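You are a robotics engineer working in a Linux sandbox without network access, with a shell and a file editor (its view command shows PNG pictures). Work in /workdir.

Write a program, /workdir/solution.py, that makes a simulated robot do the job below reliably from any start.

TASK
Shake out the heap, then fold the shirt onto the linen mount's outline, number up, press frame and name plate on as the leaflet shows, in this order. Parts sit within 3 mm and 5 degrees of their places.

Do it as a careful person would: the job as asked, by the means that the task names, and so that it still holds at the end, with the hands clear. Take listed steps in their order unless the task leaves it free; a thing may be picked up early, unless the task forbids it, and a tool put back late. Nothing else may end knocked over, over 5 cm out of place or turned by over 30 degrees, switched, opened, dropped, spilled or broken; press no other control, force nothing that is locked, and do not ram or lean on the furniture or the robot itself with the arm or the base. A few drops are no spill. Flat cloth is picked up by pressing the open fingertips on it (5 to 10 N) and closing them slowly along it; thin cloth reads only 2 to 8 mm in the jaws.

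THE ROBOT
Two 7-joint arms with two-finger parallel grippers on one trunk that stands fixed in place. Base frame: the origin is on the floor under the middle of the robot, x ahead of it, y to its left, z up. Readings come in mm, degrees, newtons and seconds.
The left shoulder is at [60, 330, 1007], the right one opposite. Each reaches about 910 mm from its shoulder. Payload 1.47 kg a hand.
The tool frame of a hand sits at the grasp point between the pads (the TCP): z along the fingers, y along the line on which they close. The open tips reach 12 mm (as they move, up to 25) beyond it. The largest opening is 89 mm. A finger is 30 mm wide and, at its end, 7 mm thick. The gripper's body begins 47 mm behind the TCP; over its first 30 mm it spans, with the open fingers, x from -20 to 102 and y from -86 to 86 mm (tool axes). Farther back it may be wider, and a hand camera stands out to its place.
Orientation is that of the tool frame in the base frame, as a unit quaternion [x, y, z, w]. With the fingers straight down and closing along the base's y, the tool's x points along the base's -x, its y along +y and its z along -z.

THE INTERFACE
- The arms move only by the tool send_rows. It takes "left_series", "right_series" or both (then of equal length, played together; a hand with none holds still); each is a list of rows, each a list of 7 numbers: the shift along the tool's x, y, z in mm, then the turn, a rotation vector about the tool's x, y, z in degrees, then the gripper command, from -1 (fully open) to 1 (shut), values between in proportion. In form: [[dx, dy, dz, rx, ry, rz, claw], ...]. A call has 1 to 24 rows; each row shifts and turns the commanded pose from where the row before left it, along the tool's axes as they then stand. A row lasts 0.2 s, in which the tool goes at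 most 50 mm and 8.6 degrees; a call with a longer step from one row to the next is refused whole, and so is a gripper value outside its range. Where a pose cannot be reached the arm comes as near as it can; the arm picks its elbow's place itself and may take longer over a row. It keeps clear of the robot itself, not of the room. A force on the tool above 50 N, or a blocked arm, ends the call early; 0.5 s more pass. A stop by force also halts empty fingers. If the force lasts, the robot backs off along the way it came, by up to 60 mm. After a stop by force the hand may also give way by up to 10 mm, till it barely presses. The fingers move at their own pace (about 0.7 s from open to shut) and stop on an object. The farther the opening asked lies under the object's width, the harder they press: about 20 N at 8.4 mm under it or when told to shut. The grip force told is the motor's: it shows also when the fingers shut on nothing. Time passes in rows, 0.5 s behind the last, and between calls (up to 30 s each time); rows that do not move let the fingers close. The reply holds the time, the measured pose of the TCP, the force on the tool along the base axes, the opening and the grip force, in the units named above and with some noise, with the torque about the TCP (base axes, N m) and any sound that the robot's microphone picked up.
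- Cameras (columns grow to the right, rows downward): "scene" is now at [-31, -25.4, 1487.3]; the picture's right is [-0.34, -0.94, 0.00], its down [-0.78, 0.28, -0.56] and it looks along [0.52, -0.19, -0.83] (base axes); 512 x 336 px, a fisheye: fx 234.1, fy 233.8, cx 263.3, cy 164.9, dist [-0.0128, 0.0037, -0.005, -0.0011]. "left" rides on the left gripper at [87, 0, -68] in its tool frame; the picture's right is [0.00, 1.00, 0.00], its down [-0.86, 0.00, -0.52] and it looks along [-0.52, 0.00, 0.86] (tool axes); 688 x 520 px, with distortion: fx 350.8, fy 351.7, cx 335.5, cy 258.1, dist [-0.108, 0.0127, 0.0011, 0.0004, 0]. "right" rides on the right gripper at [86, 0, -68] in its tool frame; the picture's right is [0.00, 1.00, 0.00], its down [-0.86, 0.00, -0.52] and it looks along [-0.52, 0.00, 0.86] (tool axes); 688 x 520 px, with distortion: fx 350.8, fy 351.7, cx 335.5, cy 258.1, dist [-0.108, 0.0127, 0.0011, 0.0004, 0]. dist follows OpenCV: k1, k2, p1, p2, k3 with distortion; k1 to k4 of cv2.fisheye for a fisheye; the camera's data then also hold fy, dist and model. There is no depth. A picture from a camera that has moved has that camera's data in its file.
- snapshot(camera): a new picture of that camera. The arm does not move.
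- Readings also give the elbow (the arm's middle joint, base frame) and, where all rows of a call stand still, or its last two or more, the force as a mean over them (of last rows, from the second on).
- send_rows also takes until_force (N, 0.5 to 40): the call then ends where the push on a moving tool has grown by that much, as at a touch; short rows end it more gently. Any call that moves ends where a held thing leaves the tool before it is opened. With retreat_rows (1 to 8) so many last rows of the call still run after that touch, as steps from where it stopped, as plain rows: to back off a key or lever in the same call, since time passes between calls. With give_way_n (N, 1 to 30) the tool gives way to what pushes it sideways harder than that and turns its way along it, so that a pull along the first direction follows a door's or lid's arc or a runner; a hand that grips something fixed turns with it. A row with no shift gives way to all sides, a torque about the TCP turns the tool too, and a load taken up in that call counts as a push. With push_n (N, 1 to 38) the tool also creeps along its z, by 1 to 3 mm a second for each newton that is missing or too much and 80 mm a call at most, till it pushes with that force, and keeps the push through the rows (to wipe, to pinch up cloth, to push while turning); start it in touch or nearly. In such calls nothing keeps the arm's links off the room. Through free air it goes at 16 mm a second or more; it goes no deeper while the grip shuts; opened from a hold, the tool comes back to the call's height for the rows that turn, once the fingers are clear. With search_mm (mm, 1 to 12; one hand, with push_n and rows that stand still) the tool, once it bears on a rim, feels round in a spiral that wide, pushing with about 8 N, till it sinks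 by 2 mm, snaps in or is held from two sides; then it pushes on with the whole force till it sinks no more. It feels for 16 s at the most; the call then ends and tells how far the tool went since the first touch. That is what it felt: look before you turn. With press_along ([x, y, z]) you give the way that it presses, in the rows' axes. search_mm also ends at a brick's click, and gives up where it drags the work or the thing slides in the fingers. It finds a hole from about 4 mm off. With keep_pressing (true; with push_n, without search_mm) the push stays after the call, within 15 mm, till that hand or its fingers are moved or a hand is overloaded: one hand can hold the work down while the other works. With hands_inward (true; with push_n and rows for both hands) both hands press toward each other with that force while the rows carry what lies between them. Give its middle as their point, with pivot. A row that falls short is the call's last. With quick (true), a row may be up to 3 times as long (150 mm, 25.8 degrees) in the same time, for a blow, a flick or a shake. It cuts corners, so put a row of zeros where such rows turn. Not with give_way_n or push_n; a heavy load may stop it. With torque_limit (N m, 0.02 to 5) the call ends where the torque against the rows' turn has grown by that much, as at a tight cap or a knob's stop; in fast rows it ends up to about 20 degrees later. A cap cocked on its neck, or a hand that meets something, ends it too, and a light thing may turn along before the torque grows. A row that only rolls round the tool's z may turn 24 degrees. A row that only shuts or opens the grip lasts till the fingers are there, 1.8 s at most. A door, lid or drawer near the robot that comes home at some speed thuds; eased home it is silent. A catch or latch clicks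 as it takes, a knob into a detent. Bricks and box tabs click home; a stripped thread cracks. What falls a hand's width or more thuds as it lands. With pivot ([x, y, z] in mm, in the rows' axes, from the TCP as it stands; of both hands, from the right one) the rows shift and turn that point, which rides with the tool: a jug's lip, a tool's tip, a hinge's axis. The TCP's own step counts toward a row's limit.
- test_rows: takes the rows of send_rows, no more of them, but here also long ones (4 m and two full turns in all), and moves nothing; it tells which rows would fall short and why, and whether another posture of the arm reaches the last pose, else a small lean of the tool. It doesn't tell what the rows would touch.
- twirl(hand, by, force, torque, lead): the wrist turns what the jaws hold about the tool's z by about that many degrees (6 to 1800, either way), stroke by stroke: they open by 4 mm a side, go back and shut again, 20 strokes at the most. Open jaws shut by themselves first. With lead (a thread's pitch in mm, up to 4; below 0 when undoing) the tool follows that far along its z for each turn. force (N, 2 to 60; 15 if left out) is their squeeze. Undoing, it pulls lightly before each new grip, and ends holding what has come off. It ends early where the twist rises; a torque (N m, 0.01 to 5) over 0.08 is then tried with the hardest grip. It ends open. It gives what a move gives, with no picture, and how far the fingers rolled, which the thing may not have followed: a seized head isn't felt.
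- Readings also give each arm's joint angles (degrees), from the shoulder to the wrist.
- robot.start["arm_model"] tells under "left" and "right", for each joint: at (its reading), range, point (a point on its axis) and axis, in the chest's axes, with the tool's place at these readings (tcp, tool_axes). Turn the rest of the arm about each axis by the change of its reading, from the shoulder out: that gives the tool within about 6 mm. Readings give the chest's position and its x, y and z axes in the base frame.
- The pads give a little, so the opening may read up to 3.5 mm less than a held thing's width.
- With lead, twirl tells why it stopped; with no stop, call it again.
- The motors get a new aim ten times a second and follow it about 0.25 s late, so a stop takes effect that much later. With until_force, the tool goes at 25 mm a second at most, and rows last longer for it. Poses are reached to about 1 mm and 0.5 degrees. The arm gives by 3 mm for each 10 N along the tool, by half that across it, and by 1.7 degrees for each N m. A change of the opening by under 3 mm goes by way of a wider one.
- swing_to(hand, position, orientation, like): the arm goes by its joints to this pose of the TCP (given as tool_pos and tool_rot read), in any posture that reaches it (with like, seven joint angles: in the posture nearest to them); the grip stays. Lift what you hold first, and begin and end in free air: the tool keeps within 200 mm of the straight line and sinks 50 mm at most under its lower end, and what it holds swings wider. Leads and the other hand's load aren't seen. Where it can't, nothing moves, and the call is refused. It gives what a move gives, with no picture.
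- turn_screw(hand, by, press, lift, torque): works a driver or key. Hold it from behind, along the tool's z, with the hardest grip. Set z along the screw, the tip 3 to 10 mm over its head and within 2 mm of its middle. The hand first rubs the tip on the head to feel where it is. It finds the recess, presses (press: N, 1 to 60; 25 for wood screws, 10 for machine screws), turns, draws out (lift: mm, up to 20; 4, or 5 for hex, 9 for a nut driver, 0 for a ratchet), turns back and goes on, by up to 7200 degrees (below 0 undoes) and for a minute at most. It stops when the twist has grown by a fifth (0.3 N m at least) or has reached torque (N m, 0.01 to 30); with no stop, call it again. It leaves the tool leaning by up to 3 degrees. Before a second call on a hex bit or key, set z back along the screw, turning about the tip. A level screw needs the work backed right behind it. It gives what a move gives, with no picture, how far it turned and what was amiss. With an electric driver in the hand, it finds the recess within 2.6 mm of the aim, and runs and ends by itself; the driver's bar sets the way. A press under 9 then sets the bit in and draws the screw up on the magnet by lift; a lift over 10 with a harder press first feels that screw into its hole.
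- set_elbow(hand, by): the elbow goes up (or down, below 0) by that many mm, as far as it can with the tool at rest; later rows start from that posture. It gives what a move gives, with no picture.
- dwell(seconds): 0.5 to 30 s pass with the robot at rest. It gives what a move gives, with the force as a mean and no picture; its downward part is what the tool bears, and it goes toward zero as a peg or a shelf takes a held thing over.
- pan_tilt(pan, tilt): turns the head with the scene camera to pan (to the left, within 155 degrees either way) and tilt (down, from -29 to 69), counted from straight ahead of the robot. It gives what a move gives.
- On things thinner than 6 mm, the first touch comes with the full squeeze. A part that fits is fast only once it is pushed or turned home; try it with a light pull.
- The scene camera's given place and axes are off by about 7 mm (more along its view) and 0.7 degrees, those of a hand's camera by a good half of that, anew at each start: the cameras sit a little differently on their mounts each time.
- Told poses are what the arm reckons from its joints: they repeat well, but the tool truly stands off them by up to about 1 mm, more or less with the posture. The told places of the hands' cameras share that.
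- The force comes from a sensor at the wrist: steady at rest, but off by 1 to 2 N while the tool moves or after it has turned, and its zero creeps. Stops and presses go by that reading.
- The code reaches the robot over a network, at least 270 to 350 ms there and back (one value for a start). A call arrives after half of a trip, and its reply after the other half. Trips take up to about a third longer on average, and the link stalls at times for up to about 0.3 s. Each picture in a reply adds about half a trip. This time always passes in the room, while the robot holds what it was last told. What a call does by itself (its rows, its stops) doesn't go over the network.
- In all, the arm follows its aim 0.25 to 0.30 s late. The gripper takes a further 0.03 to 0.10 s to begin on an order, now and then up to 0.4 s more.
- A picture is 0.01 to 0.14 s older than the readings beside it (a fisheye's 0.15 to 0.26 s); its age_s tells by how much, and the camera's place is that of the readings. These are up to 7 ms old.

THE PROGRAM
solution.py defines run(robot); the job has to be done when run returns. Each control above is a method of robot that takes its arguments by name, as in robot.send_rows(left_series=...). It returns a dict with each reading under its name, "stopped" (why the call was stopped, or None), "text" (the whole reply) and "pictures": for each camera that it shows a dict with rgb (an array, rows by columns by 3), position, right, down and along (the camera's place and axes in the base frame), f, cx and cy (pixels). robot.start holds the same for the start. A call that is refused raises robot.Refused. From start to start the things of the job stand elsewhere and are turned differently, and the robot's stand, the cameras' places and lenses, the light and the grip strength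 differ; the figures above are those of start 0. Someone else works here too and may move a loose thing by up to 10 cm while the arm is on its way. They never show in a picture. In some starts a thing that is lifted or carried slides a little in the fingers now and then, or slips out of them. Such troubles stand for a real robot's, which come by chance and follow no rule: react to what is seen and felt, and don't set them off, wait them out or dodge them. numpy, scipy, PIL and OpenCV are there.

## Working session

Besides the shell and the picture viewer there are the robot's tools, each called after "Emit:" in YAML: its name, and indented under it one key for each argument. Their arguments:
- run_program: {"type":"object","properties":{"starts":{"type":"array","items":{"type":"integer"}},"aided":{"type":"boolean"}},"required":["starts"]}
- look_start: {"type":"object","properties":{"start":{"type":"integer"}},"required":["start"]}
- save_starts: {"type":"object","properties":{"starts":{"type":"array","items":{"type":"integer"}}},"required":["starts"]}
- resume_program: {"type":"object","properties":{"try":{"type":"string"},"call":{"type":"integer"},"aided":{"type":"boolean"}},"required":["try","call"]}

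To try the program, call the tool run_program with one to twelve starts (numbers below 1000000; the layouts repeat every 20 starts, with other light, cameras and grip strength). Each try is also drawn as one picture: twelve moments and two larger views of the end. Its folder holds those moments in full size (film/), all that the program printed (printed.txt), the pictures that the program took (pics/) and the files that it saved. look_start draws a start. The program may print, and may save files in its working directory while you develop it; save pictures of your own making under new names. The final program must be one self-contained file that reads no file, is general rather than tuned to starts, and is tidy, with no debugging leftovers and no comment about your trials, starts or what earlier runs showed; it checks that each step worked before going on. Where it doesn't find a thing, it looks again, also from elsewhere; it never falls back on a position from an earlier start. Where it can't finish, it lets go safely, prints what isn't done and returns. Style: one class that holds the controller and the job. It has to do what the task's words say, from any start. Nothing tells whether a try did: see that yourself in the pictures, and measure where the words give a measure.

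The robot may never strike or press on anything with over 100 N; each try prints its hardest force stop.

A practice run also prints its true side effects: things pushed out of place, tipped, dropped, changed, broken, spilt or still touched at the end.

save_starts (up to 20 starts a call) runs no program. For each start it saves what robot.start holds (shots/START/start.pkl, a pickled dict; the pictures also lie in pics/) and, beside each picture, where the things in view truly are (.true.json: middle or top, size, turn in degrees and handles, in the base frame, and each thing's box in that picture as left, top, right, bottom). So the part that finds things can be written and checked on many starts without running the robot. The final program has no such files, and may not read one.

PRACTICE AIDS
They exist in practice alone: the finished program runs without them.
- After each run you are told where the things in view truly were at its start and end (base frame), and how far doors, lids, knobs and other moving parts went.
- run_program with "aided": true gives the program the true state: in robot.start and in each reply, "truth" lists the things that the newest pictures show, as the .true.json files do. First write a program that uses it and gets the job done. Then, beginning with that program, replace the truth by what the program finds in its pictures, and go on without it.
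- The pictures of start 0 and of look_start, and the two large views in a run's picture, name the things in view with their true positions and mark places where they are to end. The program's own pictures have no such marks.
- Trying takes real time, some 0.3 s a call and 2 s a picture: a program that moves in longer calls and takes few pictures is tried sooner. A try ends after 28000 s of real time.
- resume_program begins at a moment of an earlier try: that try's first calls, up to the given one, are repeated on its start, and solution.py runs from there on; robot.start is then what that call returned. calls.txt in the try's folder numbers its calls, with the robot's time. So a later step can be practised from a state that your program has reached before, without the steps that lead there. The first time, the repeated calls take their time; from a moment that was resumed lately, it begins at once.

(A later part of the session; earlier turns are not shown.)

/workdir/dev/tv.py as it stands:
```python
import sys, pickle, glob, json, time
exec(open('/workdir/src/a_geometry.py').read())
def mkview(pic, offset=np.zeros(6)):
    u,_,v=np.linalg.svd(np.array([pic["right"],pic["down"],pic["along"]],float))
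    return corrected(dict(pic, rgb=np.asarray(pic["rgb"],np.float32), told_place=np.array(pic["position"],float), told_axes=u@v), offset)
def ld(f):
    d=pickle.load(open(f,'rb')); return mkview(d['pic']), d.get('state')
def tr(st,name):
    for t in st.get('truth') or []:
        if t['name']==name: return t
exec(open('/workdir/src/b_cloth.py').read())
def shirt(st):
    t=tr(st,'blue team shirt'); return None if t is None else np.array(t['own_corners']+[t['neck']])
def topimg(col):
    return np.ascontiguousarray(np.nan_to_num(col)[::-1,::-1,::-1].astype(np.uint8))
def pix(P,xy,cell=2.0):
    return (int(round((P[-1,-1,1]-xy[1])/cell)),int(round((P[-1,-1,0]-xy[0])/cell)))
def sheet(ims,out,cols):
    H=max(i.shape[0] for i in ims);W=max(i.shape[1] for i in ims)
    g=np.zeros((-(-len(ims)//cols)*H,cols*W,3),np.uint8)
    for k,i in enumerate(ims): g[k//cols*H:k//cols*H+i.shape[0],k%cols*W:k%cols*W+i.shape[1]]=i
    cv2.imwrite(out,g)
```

Emit:
run_program:
  starts: [124,128,130,132,134,135,137,138,139,121,122,123]

```text
start 124: the program ran to its end; ended at 516 s after 199 calls; force stops 0; side effects: none; picture: runs/019_start124/film.png
truly, at the start (base frame, mm): blue team shirt middle [399.0, -93.0, 770.0], its own corners (two of the hem, then the upper outer ends) [[329.0, -101.0, 742.0], [383.0, -95.0, 741.0], [435.0, -195.0, 741.0], [339.0, -18.0, 741.0]], the middle of its top edge [484.0, -119.0, 744.0], 20% lying open; glazed box frame middle [416.0, -487.0, 787.0], turned -93.0 degrees; name plate middle [242.0, -478.0, 757.0], turned -93.0 degrees; linen mount middle [380.0, 249.0, 759.0], turned -90.0 degrees; mounting pad middle [380.0, 249.0, 749.0], turned -90.0 degrees; box frame board middle [385.0, -485.0, 748.0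], turned -93.0 degrees
truly, at the end (base frame, mm): blue team shirt middle [371.0, 247.0, 783.0], its own corners (two of the hem, then the upper outer ends) [[487.0, 288.0, 769.0], [479.0, 229.0, 774.0], [417.0, 255.0, 793.0], [401.0, 251.0, 799.0]], the middle of its top edge [475.0, 242.0, 777.0], 25% lying open; glazed box frame middle [380.0, 251.0, 796.0], turned -90.0 degrees; name plate middle [242.0, 250.0, 832.0], turned -91.0 degrees; linen mount middle [380.0, 251.0, 759.0], turned -90.0 degrees; box frame board middle [385.0, -485.0, 748.0], turned -93.0 degrees; mounting pad middle [380.0, 250.0, 749.0], turned -90.0 degrees
The shirt is framed and the name plate is on.

start 128: the program ran to its end; ended at 536 s after 204 calls; force stops 0; side effects: none; picture: runs/019_start128/film.png
truly, at the start (base frame, mm): blue team shirt middle [381.0, -119.0, 770.0], its own corners (two of the hem, then the upper outer ends) [[451.0, -111.0, 742.0], [397.0, -117.0, 741.0], [345.0, -17.0, 741.0], [441.0, -194.0, 741.0]], the middle of its top edge [296.0, -92.0, 744.0], 20% lying open; glazed box frame middle [411.0, -479.0, 787.0], turned -93.0 degrees; name plate middle [237.0, -471.0, 757.0], turned -93.0 degrees; linen mount middle [380.0, 249.0, 759.0], turned -90.0 degrees; mounting pad middle [380.0, 249.0, 749.0], turned -90.0 degrees; box frame board middle [380.0, -478.0, 748.0], turned -93.0 degrees
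truly, at the end (base frame, mm): blue team shirt middle [374.0, 254.0, 785.0], its own corners (two of the hem, then the upper outer ends) [[464.0, 306.0, 776.0], [460.0, 222.0, 775.0], [401.0, 279.0, 791.0], [397.0, 251.0, 789.0]], the middle of its top edge [471.0, 257.0, 772.0], 23% lying open; glazed box frame middle [380.0, 249.0, 796.0], turned -90.0 degrees; name plate middle [243.0, 249.0, 832.0], turned -91.0 degrees; linen mount middle [380.0, 249.0, 759.0], turned -90.0 degrees; box frame board middle [380.0, -478.0, 748.0], turned -93.0 degrees; mounting pad middle [380.0, 249.0, 749.0], turned -90.0 degrees
The shirt is framed and the name plate is on.

start 130: the program ran to its end; ended at 860 s after 328 calls; force stops 0; side effects: none; picture: runs/019_start130/film.png
truly, at the start (base frame, mm): blue team shirt middle [381.0, -119.0, 770.0], its own corners (two of the hem, then the upper outer ends) [[451.0, -111.0, 742.0], [397.0, -117.0, 741.0], [345.0, -17.0, 741.0], [441.0, -194.0, 741.0]], the middle of its top edge [296.0, -92.0, 744.0], 20% lying open; glazed box frame middle [419.0, -470.0, 787.0], turned -88.0 degrees; name plate middle [245.0, -476.0, 757.0], turned -88.0 degrees; linen mount middle [380.0, 249.0, 759.0], turned -90.0 degrees
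truly, at the end (base frame, mm): blue team shirt middle [376.0, 249.0, 781.0], its own corners (two of the hem, then the upper outer ends) [[478.0, 276.0, 773.0], [471.0, 216.0, 786.0], [416.0, 273.0, 790.0], [428.0, 285.0, 777.0]], the middle of its top edge [481.0, 251.0, 779.0], 25% lying open; glazed box frame middle [380.0, 251.0, 796.0], turned -90.0 degrees; name plate middle [243.0, 250.0, 832.0], turned -89.0 degrees; linen mount middle [380.0, 251.0, 759.0], turned -90.0 degrees; box frame board middle [389.0, -471.0, 748.0], turned -88.0 degrees; mounting pad middle [380.0, 251.0, 749.0], turned -90.0 degrees
The shirt is framed and the name plate is on.

start 132: the program ran to its end; ended at 491 s after 188 calls; force stops 0; side effects: none; picture: runs/019_start132/film.png
truly, at the start (base frame, mm): blue team shirt middle [399.0, -93.0, 770.0], its own corners (two of the hem, then the upper outer ends) [[329.0, -101.0, 742.0], [383.0, -95.0, 741.0], [435.0, -195.0, 741.0], [339.0, -18.0, 741.0]], the middle of its top edge [484.0, -119.0, 744.0], 20% lying open; glazed box frame middle [410.0, -483.0, 787.0], turned -88.0 degrees; name plate middle [236.0, -491.0, 757.0], turned -88.0 degrees; linen mount middle [380.0, 249.0, 759.0], turned -90.0 degrees; mounting pad middle [380.0, 249.0, 749.0], turned -90.0 degrees; box frame board middle [379.0, -485.0, 748.0], turned -88.0 degrees
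truly, at the end (base frame, mm): blue team shirt middle [380.0, 248.0, 783.0], its own corners (two of the hem, then the upper outer ends) [[480.0, 335.0, 786.0], [482.0, 227.0, 777.0], [397.0, 180.0, 789.0], [403.0, 250.0, 771.0]], the middle of its top edge [485.0, 234.0, 779.0], 24% lying open; glazed box frame middle [379.0, 249.0, 796.0], turned -90.0 degrees; name plate middle [242.0, 249.0, 832.0], turned -91.0 degrees; linen mount middle [379.0, 249.0, 759.0], turned -90.0 degrees; box frame board middle [379.0, -484.0, 748.0], turned -88.0 degrees; mounting pad middle [380.0, 249.0, 749.0], turned -90.0 degrees
The shirt is framed and the name plate is on.

start 134: the program ran to its end; ended at 553 s after 217 calls; force stops 0; side effects: none; picture: runs/019_start134/film.png
truly, at the start (base frame, mm): blue team shirt middle [399.0, -193.0, 770.0], its own corners (two of the hem, then the upper outer ends) [[329.0, -201.0, 742.0], [383.0, -195.0, 741.0], [435.0, -295.0, 741.0], [339.0, -118.0, 741.0]], the middle of its top edge [484.0, -219.0, 744.0], 20% lying open; glazed box frame middle [411.0, -510.0, 787.0], turned -96.0 degrees; name plate middle [237.0, -493.0, 757.0], turned -96.0 degrees; linen mount middle [380.0, 149.0, 759.0], turned -90.0 degrees; mounting pad middle [380.0, 149.0, 749.0], turned -90.0 degrees
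truly, at the end (base frame, mm): blue team shirt middle [374.0, 148.0, 784.0], its own corners (two of the hem, then the upper outer ends) [[469.0, 173.0, 774.0], [477.0, 121.0, 786.0], [421.0, 137.0, 790.0], [416.0, 141.0, 786.0]], the middle of its top edge [474.0, 137.0, 788.0], 23% lying open; glazed box frame middle [380.0, 149.0, 796.0], turned -90.0 degrees; name plate middle [242.0, 148.0, 832.0], turned -90.0 degrees; box frame board middle [379.0, -507.0, 748.0], turned -96.0 degrees; linen mount middle [380.0, 149.0, 759.0], turned -90.0 degrees; mounting pad middle [380.0, 149.0, 749.0], turned -90.0 degrees
The shirt is framed and the name plate is on.

start 135: the program ran to its end; ended at 574 s after 220 calls; force stops 0; side effects: none; picture: runs/019_start135/film.png
truly, at the start (base frame, mm): blue team shirt middle [399.0, -93.0, 770.0], its own corners (two of the hem, then the upper outer ends) [[329.0, -101.0, 742.0], [383.0, -95.0, 741.0], [435.0, -195.0, 741.0], [339.0, -18.0, 741.0]], the middle of its top edge [484.0, -119.0, 744.0], 20% lying open; glazed box frame middle [407.0, -470.0, 787.0], turned -88.0 degrees; name plate middle [233.0, -477.0, 757.0], turned -88.0 degrees; linen mount middle [380.0, 249.0, 759.0], turned -90.0 degrees; mounting pad middle [380.0, 249.0, 749.0], turned -90.0 degrees
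truly, at the end (base frame, mm): blue team shirt middle [374.0, 248.0, 781.0], its own corners (two of the hem, then the upper outer ends) [[491.0, 297.0, 783.0], [488.0, 214.0, 774.0], [425.0, 251.0, 776.0], [373.0, 174.0, 774.0]], the middle of its top edge [475.0, 264.0, 787.0], 25% lying open; glazed box frame middle [380.0, 250.0, 796.0], turned -90.0 degrees; name plate middle [243.0, 250.0, 832.0], turned -90.0 degrees; linen mount middle [380.0, 250.0, 759.0], turned -90.0 degrees; box frame board middle [374.0, -471.0, 748.0], turned -88.0 degrees; mounting pad middle [380.0, 249.0, 749.0], turned -90.0 degrees
The shirt is framed and the name plate is on.

start 137: the program ran to its end; ended at 553 s after 215 calls; force stops 0; side effects: none; picture: runs/019_start137/film.png
truly, at the start (base frame, mm): blue team shirt middle [398.0, -93.0, 770.0], its own corners (two of the hem, then the upper outer ends) [[329.0, -101.0, 742.0], [383.0, -95.0, 741.0], [435.0, -195.0, 741.0], [339.0, -18.0, 741.0]], the middle of its top edge [484.0, -120.0, 744.0], 20% lying open; glazed box frame middle [406.0, -473.0, 787.0], turned -88.0 degrees; name plate middle [232.0, -478.0, 757.0], turned -88.0 degrees; linen mount middle [380.0, 249.0, 759.0], turned -90.0 degrees; mounting pad middle [380.0, 249.0, 749.0], turned -90.0 degrees
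truly, at the end (base frame, mm): blue team shirt middle [378.0, 245.0, 783.0], its own corners (two of the hem, then the upper outer ends) [[484.0, 271.0, 781.0], [466.0, 230.0, 793.0], [383.0, 210.0, 785.0], [409.0, 202.0, 778.0]], the middle of its top edge [482.0, 243.0, 781.0], 24% lying open; glazed box frame middle [381.0, 249.0, 796.0], turned -90.0 degrees; name plate middle [243.0, 249.0, 832.0], turned -90.0 degrees; linen mount middle [381.0, 249.0, 759.0], turned -90.0 degrees; box frame board middle [374.0, -474.0, 748.0], turned -88.0 degrees; mounting pad middle [380.0, 249.0, 749.0], turned -90.0 degrees
The shirt is framed and the name plate is on.

start 138: the program ran to its end; ended at 548 s after 208 calls; force stops 0; side effects: none; picture: runs/019_start138/film.png
truly, at the start (base frame, mm): blue team shirt middle [398.0, -93.0, 770.0], its own corners (two of the hem, then the upper outer ends) [[329.0, -101.0, 742.0], [383.0, -95.0, 741.0], [435.0, -195.0, 741.0], [339.0, -18.0, 741.0]], the middle of its top edge [484.0, -120.0, 744.0], 20% lying open; glazed box frame middle [409.0, -459.0, 787.0], turned -87.0 degrees; name plate middle [235.0, -468.0, 757.0], turned -87.0 degrees; linen mount middle [380.0, 249.0, 759.0], turned -90.0 degrees; mounting pad middle [380.0, 249.0, 749.0], turned -90.0 degrees
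truly, at the end (base frame, mm): blue team shirt middle [364.0, 250.0, 782.0], its own corners (two of the hem, then the upper outer ends) [[479.0, 290.0, 775.0], [466.0, 220.0, 771.0], [425.0, 253.0, 782.0], [395.0, 211.0, 792.0]], the middle of its top edge [468.0, 251.0, 773.0], 24% lying open; glazed box frame middle [380.0, 249.0, 796.0], turned -90.0 degrees; name plate middle [243.0, 250.0, 832.0], turned -90.0 degrees; box frame board middle [378.0, -460.0, 748.0], turned -87.0 degrees; linen mount middle [380.0, 249.0, 759.0], turned -90.0 degrees; mounting pad middle [380.0, 249.0, 749.0], turned -90.0 degrees
The shirt is framed and the name plate is on.

start 139: the program ran to its end; ended at 570 s after 216 calls; force stops 0; side effects: none; picture: runs/019_start139/film.png
truly, at the start (base frame, mm): blue team shirt middle [381.0, -219.0, 770.0], its own corners (two of the hem, then the upper outer ends) [[451.0, -211.0, 742.0], [397.0, -217.0, 741.0], [345.0, -117.0, 741.0], [441.0, -294.0, 741.0]], the middle of its top edge [296.0, -192.0, 744.0], 20% lying open; glazed box frame middle [407.0, -532.0, 787.0], turned -96.0 degrees; name plate middle [233.0, -513.0, 757.0], turned -96.0 degrees; linen mount middle [380.0, 149.0, 759.0], turned -90.0 degrees; mounting pad middle [380.0, 149.0, 749.0], turned -90.0 degrees; box frame board middle [376.0, -529.0, 748.0], turned -96.0 degrees
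truly, at the end (base frame, mm): blue team shirt middle [372.0, 159.0, 782.0], its own corners (two of the hem, then the upper outer ends) [[479.0, 203.0, 778.0], [477.0, 131.0, 779.0], [417.0, 155.0, 796.0], [422.0, 154.0, 790.0]], the middle of its top edge [473.0, 153.0, 779.0], 25% lying open; glazed box frame middle [380.0, 159.0, 796.0], turned -90.0 degrees; name plate middle [243.0, 158.0, 832.0], turned -91.0 degrees; box frame board middle [374.0, -528.0, 748.0], turned -96.0 degrees; linen mount middle [380.0, 159.0, 759.0], turned -90.0 degrees; mounting pad middle [380.0, 160.0, 749.0], turned -90.0 degrees
The shirt is framed and the name plate is on.

start 121: the program ran to its end; ended at 623 s after 240 calls; force stops 0; side effects: none; picture: runs/019_start121/film.png
truly, at the start (base frame, mm): blue team shirt middle [398.0, -93.0, 770.0], its own corners (two of the hem, then the upper outer ends) [[329.0, -101.0, 742.0], [383.0, -95.0, 741.0], [435.0, -195.0, 741.0], [339.0, -18.0, 741.0]], the middle of its top edge [484.0, -120.0, 744.0], 20% lying open; glazed box frame middle [415.0, -471.0, 787.0], turned -90.0 degrees; name plate middle [240.0, -470.0, 757.0], turned -90.0 degrees; linen mount middle [380.0, 249.0, 759.0], turned -90.0 degrees; mounting pad middle [380.0, 249.0, 749.0], turned -90.0 degrees
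truly, at the end (base frame, mm): blue team shirt middle [378.0, 251.0, 783.0], its own corners (two of the hem, then the upper outer ends) [[493.0, 292.0, 778.0], [484.0, 211.0, 778.0], [415.0, 279.0, 794.0], [418.0, 238.0, 790.0]], the middle of its top edge [479.0, 255.0, 782.0], 25% lying open; glazed box frame middle [380.0, 249.0, 796.0], turned -90.0 degrees; name plate middle [243.0, 249.0, 832.0], turned -90.0 degrees; box frame board middle [383.0, -471.0, 748.0], turned -90.0 degrees; linen mount middle [380.0, 249.0, 759.0], turned -90.0 degrees; mounting pad middle [380.0, 249.0, 749.0], turned -90.0 degrees
The shirt is framed and the name plate is on.

start 122: the program ran to its end; ended at 633 s after 246 calls; force stops 0; side effects: none; picture: runs/019_start122/film.png
truly, at the start (base frame, mm): blue team shirt middle [382.0, -118.0, 770.0], its own corners (two of the hem, then the upper outer ends) [[452.0, -111.0, 742.0], [397.0, -117.0, 741.0], [345.0, -17.0, 741.0], [441.0, -194.0, 741.0]], the middle of its top edge [296.0, -92.0, 744.0], 20% lying open; glazed box frame middle [424.0, -459.0, 787.0], turned -92.0 degrees; name plate middle [250.0, -451.0, 757.0], turned -92.0 degrees; linen mount middle [380.0, 249.0, 759.0], turned -90.0 degrees; mounting pad middle [380.0, 249.0, 749.0], turned -90.0 degrees
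truly, at the end (base frame, mm): blue team shirt middle [386.0, 247.0, 784.0], its own corners (two of the hem, then the upper outer ends) [[471.0, 321.0, 773.0], [463.0, 215.0, 769.0], [441.0, 262.0, 777.0], [421.0, 181.0, 784.0]], the middle of its top edge [489.0, 252.0, 769.0], 24% lying open; glazed box frame middle [380.0, 249.0, 796.0], turned -90.0 degrees; name plate middle [242.0, 249.0, 832.0], turned -90.0 degrees; box frame board middle [394.0, -458.0, 748.0], turned -92.0 degrees; linen mount middle [380.0, 249.0, 759.0], turned -90.0 degrees; mounting pad middle [380.0, 249.0, 749.0], turned -90.0 degrees
The shirt is framed and the name plate is on.

start 123: the program ran to its end; ended at 949 s after 330 calls; force stops 0; side effects: none; picture: runs/019_start123/film.png
truly, at the start (base frame, mm): blue team shirt middle [398.0, -93.0, 770.0], its own corners (two of the hem, then the upper outer ends) [[329.0, -101.0, 742.0], [383.0, -95.0, 741.0], [435.0, -195.0, 741.0], [339.0, -18.0, 741.0]], the middle of its top edge [484.0, -120.0, 744.0], 20% lying open; glazed box frame middle [411.0, -470.0, 787.0], turned -85.0 degrees; name plate middle [237.0, -486.0, 757.0], turned -85.0 degrees; linen mount middle [380.0, 249.0, 759.0], turned -90.0 degrees; mounting pad middle [380.0, 249.0, 749.0], turned -90.0 degrees
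truly, at the end (base frame, mm): blue team shirt middle [366.0, 250.0, 780.0], its own corners (two of the hem, then the upper outer ends) [[484.0, 296.0, 780.0], [482.0, 235.0, 776.0], [389.0, 276.0, 779.0], [379.0, 218.0, 787.0]], the middle of its top edge [469.0, 250.0, 783.0], 26% lying open; glazed box frame middle [380.0, 247.0, 796.0], turned -90.0 degrees; name plate middle [243.0, 247.0, 832.0], turned -90.0 degrees; box frame board middle [379.0, -473.0, 748.0], turned -85.0 degrees; linen mount middle [380.0, 247.0, 759.0], turned -90.0 degrees; mounting pad middle [380.0, 248.0, 749.0], turned -90.0 degrees
The shirt is framed and the name plate is on.
```

```bash
cd /workdir && cmp solution.py old/final019.py && echo same && ls runs/019_start124 runs/019_start124/film && ls runs/019_start124/pics | tail -24 && tail -30 runs/019_start124/calls.txt | cut -c1-200 && cat runs/019_start124/pics/$(ls runs/019_start124/pics | grep json | tail -1) | head -c 900
```

```text
same
runs/019_start124:
calls.txt
film
film.png
pics
printed.txt
solution.py

runs/019_start124/film:
00_0s.png
01_24s.png
02_54s.png
03_85s.png
04_101s.png
05_124s.png
06_165s.png
07_201s.png
08_257s.png
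09_325s.png
10_432s.png
11_516s.png
150_right.json
150_right.png
153_left.json
153_left.png
167_left.json
167_left.png
170_right.json
170_right.png
187_left.json
187_left.png
189_left.json
189_left.png
211_left.json
211_left.png
212_left.json
212_left.png
216_right.json
216_right.png
221_right.json
221_right.png
230_right.json
230_right.png
237_right.json
237_right.png
170 442.2 s swing_to
171 443.5 s send_rows
172 445.7 s swing_to
173 447.7 s send_rows
174 448.0 s snapshot
175 449.4 s snapshot
176 453.2 s swing_to
177 455.6 s swing_to
178 455.9 s snapshot
179 458.7 s swing_to
180 464.0 s swing_to
181 465.2 s send_rows
182 467.1 s send_rows
183 467.4 s snapshot
184 469.3 s send_rows
185 471.8 s send_rows
186 475.4 s send_rows
187 477.0 s send_rows
188 481.7 s send_rows
189 484.5 s send_rows
190 486.2 s send_rows
191 486.5 s snapshot
192 489.7 s send_rows
193 491.5 s send_rows
194 507.4 s send_rows
195 509.6 s send_rows
196 511.3 s send_rows
197 511.6 s snapshot
198 515.1 s swing_to
199 516.3 s send_rows
{"position": [240.1, 248.3, 1016.4], "right": [0.9999, 0.0106, 0.0063], "down": [0.0105, -0.9999, 0.0123], "along": [0.0064, -0.0123, -0.9999], "f": 350.8, "cx": 335.5, "cy": 258.1, "fy": 351.7, "dist": [-0.108, 0.0127, 0.0011, 0.0004, 0], "model": "radial", "age_s": 0.024}
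```

View /workdir/runs/019_start124/film.png

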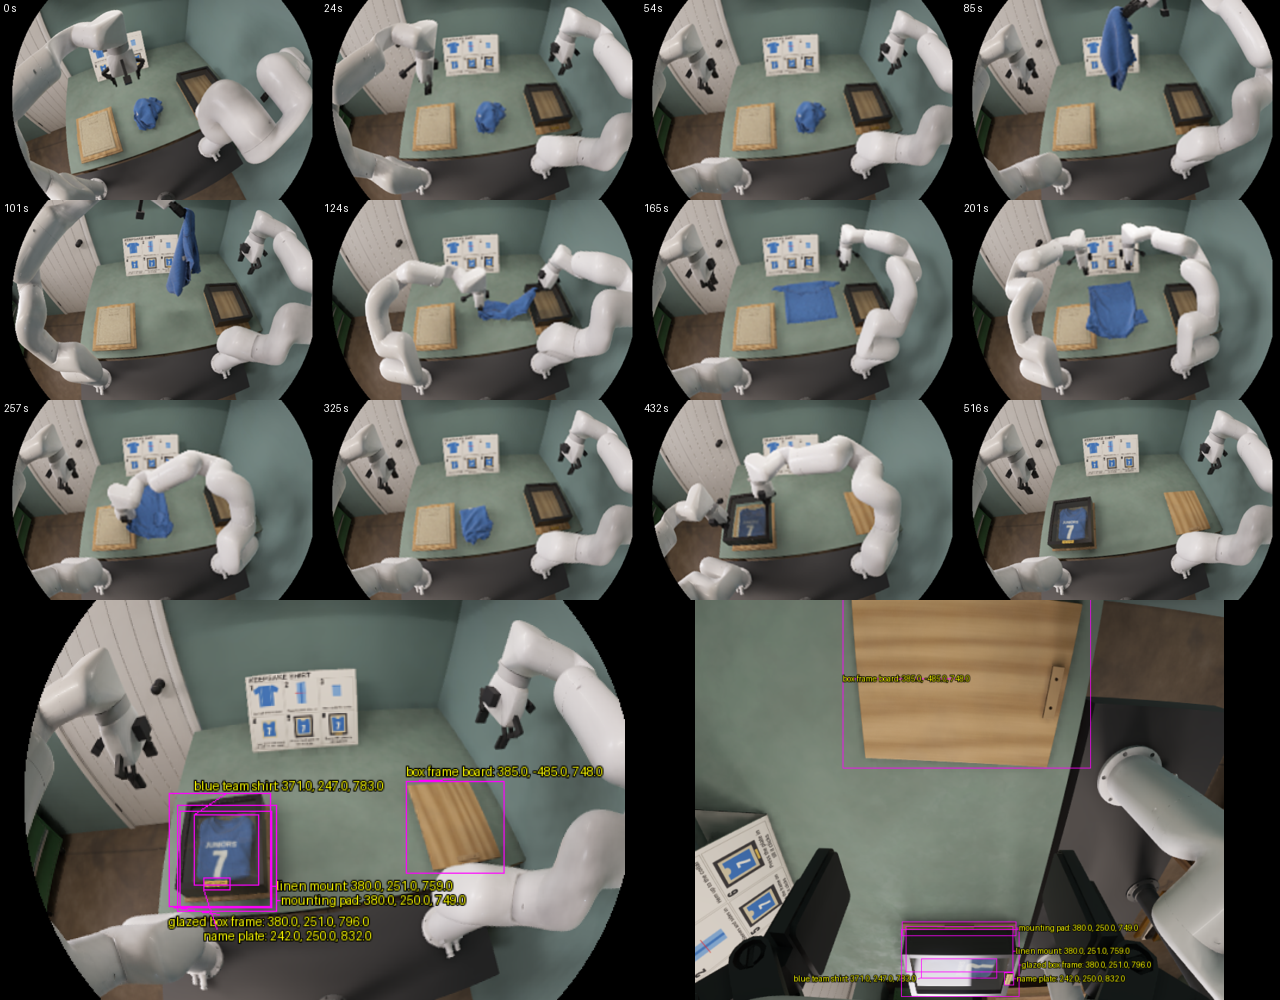

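```bash
cd /workdir; cmp solution.py old/final019.py && echo same; ls runs | grep 019; cat /tmp/om.py; sed -n 1,80p dev/h.py
```

```text
same
019_start121
019_start122
019_start123
019_start124
019_start128
019_start130
019_start132
019_start134
019_start135
019_start137
019_start138
019_start139
import glob,re,sys
run=sys.argv[1]
exec(open('/workdir/dev/h.py').read())
ims=[]
for f in sorted(glob.glob(f'/workdir/runs/{run}_start*/log.txt')):
    D=f[:-7]; last=None; pend=None
    for l in open(f):
        m=re.match(r' +pic (\S+)',l)
        if m: last=D+m.group(1)+'.pkl'
        if l.startswith('ONMOUNT'): pend=last
        if pend and (l.startswith('AGAIN') or l.startswith('RESULT')):
            v,d=ld2(pend); q=grid((-150,-130),(150,130),0.9); P=placed(d['mount'],q)
            im=topimg(sample(v,at(P,740+27+12)))
            cv2.rectangle(im,pix(q,(110,90),0.9),pix(q,(-110,-90),0.9),(0,255,255),1)
            cv2.putText(im,D[-4:-1],(2,14),0,0.5,(255,255,255)); ims.append(im); pend=None
sheet(ims,'/tmp/a.png',6)
import sys; sys.argv=['x']
exec(open('/workdir/dev/sheet.py').read().split("if __name__")[0])
def trace(f,th=3):
    v,d=ld2(f); xy=v['place'][:2]
    P=grid(np.maximum(xy-450,DESK[0]),np.minimum(xy+450,DESK[1]),2.0)
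    c,p=cloth_masks(sample(v,at(P,ground(d,P)+th)),2.0)
    return (Cloth(border(c,P),P[c],P[p]) if c.sum()>400 else None),d
```

```bash
cd /workdir; for s in 121 122 123 124 128 130 132 134 135 137 138 139; do echo "== $s"; cat runs/019_start$s/printed.txt | head -20; ls runs/019_start$s/pics/*.png | wc -l; done; head -30 runs/019_start124/calls.txt | cut -c1-220
```

```text
== 121
The shirt is framed and the name plate is on.
41
== 122
The shirt is framed and the name plate is on.
43
== 123
The shirt is framed and the name plate is on.
62
== 124
The shirt is framed and the name plate is on.
40
== 128
The shirt is framed and the name plate is on.
35
== 130
The shirt is framed and the name plate is on.
55
== 132
The shirt is framed and the name plate is on.
35
== 134
The shirt is framed and the name plate is on.
38
== 135
The shirt is framed and the name plate is on.
35
== 137
The shirt is framed and the name plate is on.
37
== 138
The shirt is framed and the name plate is on.
36
== 139
The shirt is framed and the name plate is on.
38
1 5.0 s swing_to
2 6.3 s send_rows
3 8.7 s swing_to
4 10.4 s send_rows
5 11.9 s pan_tilt
6 13.9 s swing_to
7 14.2 s snapshot
8 16.9 s swing_to
9 17.3 s snapshot
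10 21.3 s swing_to
11 21.6 s snapshot
12 24.2 s swing_to
13 24.6 s snapshot
14 27.6 s swing_to
15 30.7 s swing_to
16 31.0 s snapshot
17 33.4 s swing_to
18 33.7 s snapshot
19 36.6 s swing_to
20 36.9 s snapshot
21 40.4 s swing_to
22 40.8 s snapshot
23 44.1 s swing_to
24 44.5 s snapshot
25 46.8 s swing_to
26 49.2 s swing_to
27 51.6 s swing_to
28 51.9 s snapshot
29 54.5 s swing_to
30 57.1 s send_rows
```

```bash
cd /workdir; cat dev/sheet.py | head -80; ls runs/019_start124/pics/*.png | xargs -n1 basename | tr '\n' ' '; echo; cat runs/019_start124/pics/150_left.json; ls runs/019_start124 runs/019_start124/film
```

```text
"""usage: sheet.py out cols cell files(pkl)...  hand pictures as top views, scene pictures as they are"""
import sys, pickle, numpy as np, cv2
exec(open('/workdir/dev/tv.py').read())
def ld2(f):
    d=pickle.load(open(f,'rb')); d['view']['rgb']=cv2.imread(f[:-4]+'.png')[:,:,::-1].astype(np.float32); return d['view'],d
def ground(d,xy):
    return 740+np.where(beyond(d['frame'],FRAME.size,xy)<0,83,18*(beyond(d['mount'],PAD.size,xy)<0)+9*(beyond(d['mount'],MOUNT.size,xy)<0))
def tile(f,cell,half=(300,330),marks=True):
    v,d=ld2(f)
    if f[-5]=='s' or d['frame'] is None:
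        im=cv2.imread(f[:-4]+'.png'); 
        if f[-5]=='s': im=im[:300,90:420]
        im=cv2.resize(im,(int(2*half[1]/cell),int(2*half[0]/cell)),interpolation=cv2.INTER_CUBIC)
    else:
        c=np.array([468 if half[0]>=290 else v['place'][0],v['place'][1]]); P=grid(c-half,c+half,cell)
        im=topimg(sample(v,at(P,(ground(d,P) if beyond(d['mount'],PAD.size,c)<0 else 740)+3)))
        s=shirt(d)
        if s is not None and marks:
            for k,p in enumerate(s): cv2.putText(im,'hhssn'[k],tuple(np.add(pix(P,p,cell),(-3,3))),0,0.38,(0,255,255))
    p=f.split('/'); cv2.putText(im,p[-2].split('start')[-1]+' '+p[-1][1:-6],(2,12),0,0.42,(255,255,255),1,cv2.LINE_AA)
    return im
if __name__=='__main__':
    import os
    half=tuple(map(int,os.environ.get('HALF','300,330').split(',')))
    sheet([tile(f,float(sys.argv[3]),half,not os.environ.get('NOMARK')) for f in sys.argv[4:]],sys.argv[1],int(sys.argv[2]))
000_left.png 000_right.png 000_scene.png 009_left.png 012_left.png 014_left.png 017_left.png 021_right.png 023_right.png 026_right.png 028_right.png 031_right.png 036_right.png 043_scene.png 045_right.png 051_scene.png 053_left.png 059_scene.png 061_right.png 067_scene.png 069_left.png 075_scene.png 077_right.png 092_right.png 099_scene.png 108_right.png 123_right.png 137_right.png 150_right.png 153_left.png 167_left.png 170_right.png 187_left.png 189_left.png 211_left.png 212_left.png 216_right.png 221_right.png 230_right.png 237_right.png 
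runs/019_start124:
calls.txt
film
film.png
pics
printed.txt
solution.py

runs/019_start124/film:
00_0s.png
01_24s.png
02_54s.png
03_85s.png
04_101s.png
05_124s.png
06_165s.png
07_201s.png
08_257s.png
09_325s.png
10_432s.png
11_516s.pngcat: runs/019_start124/pics/150_left.json: No such file or directory
```

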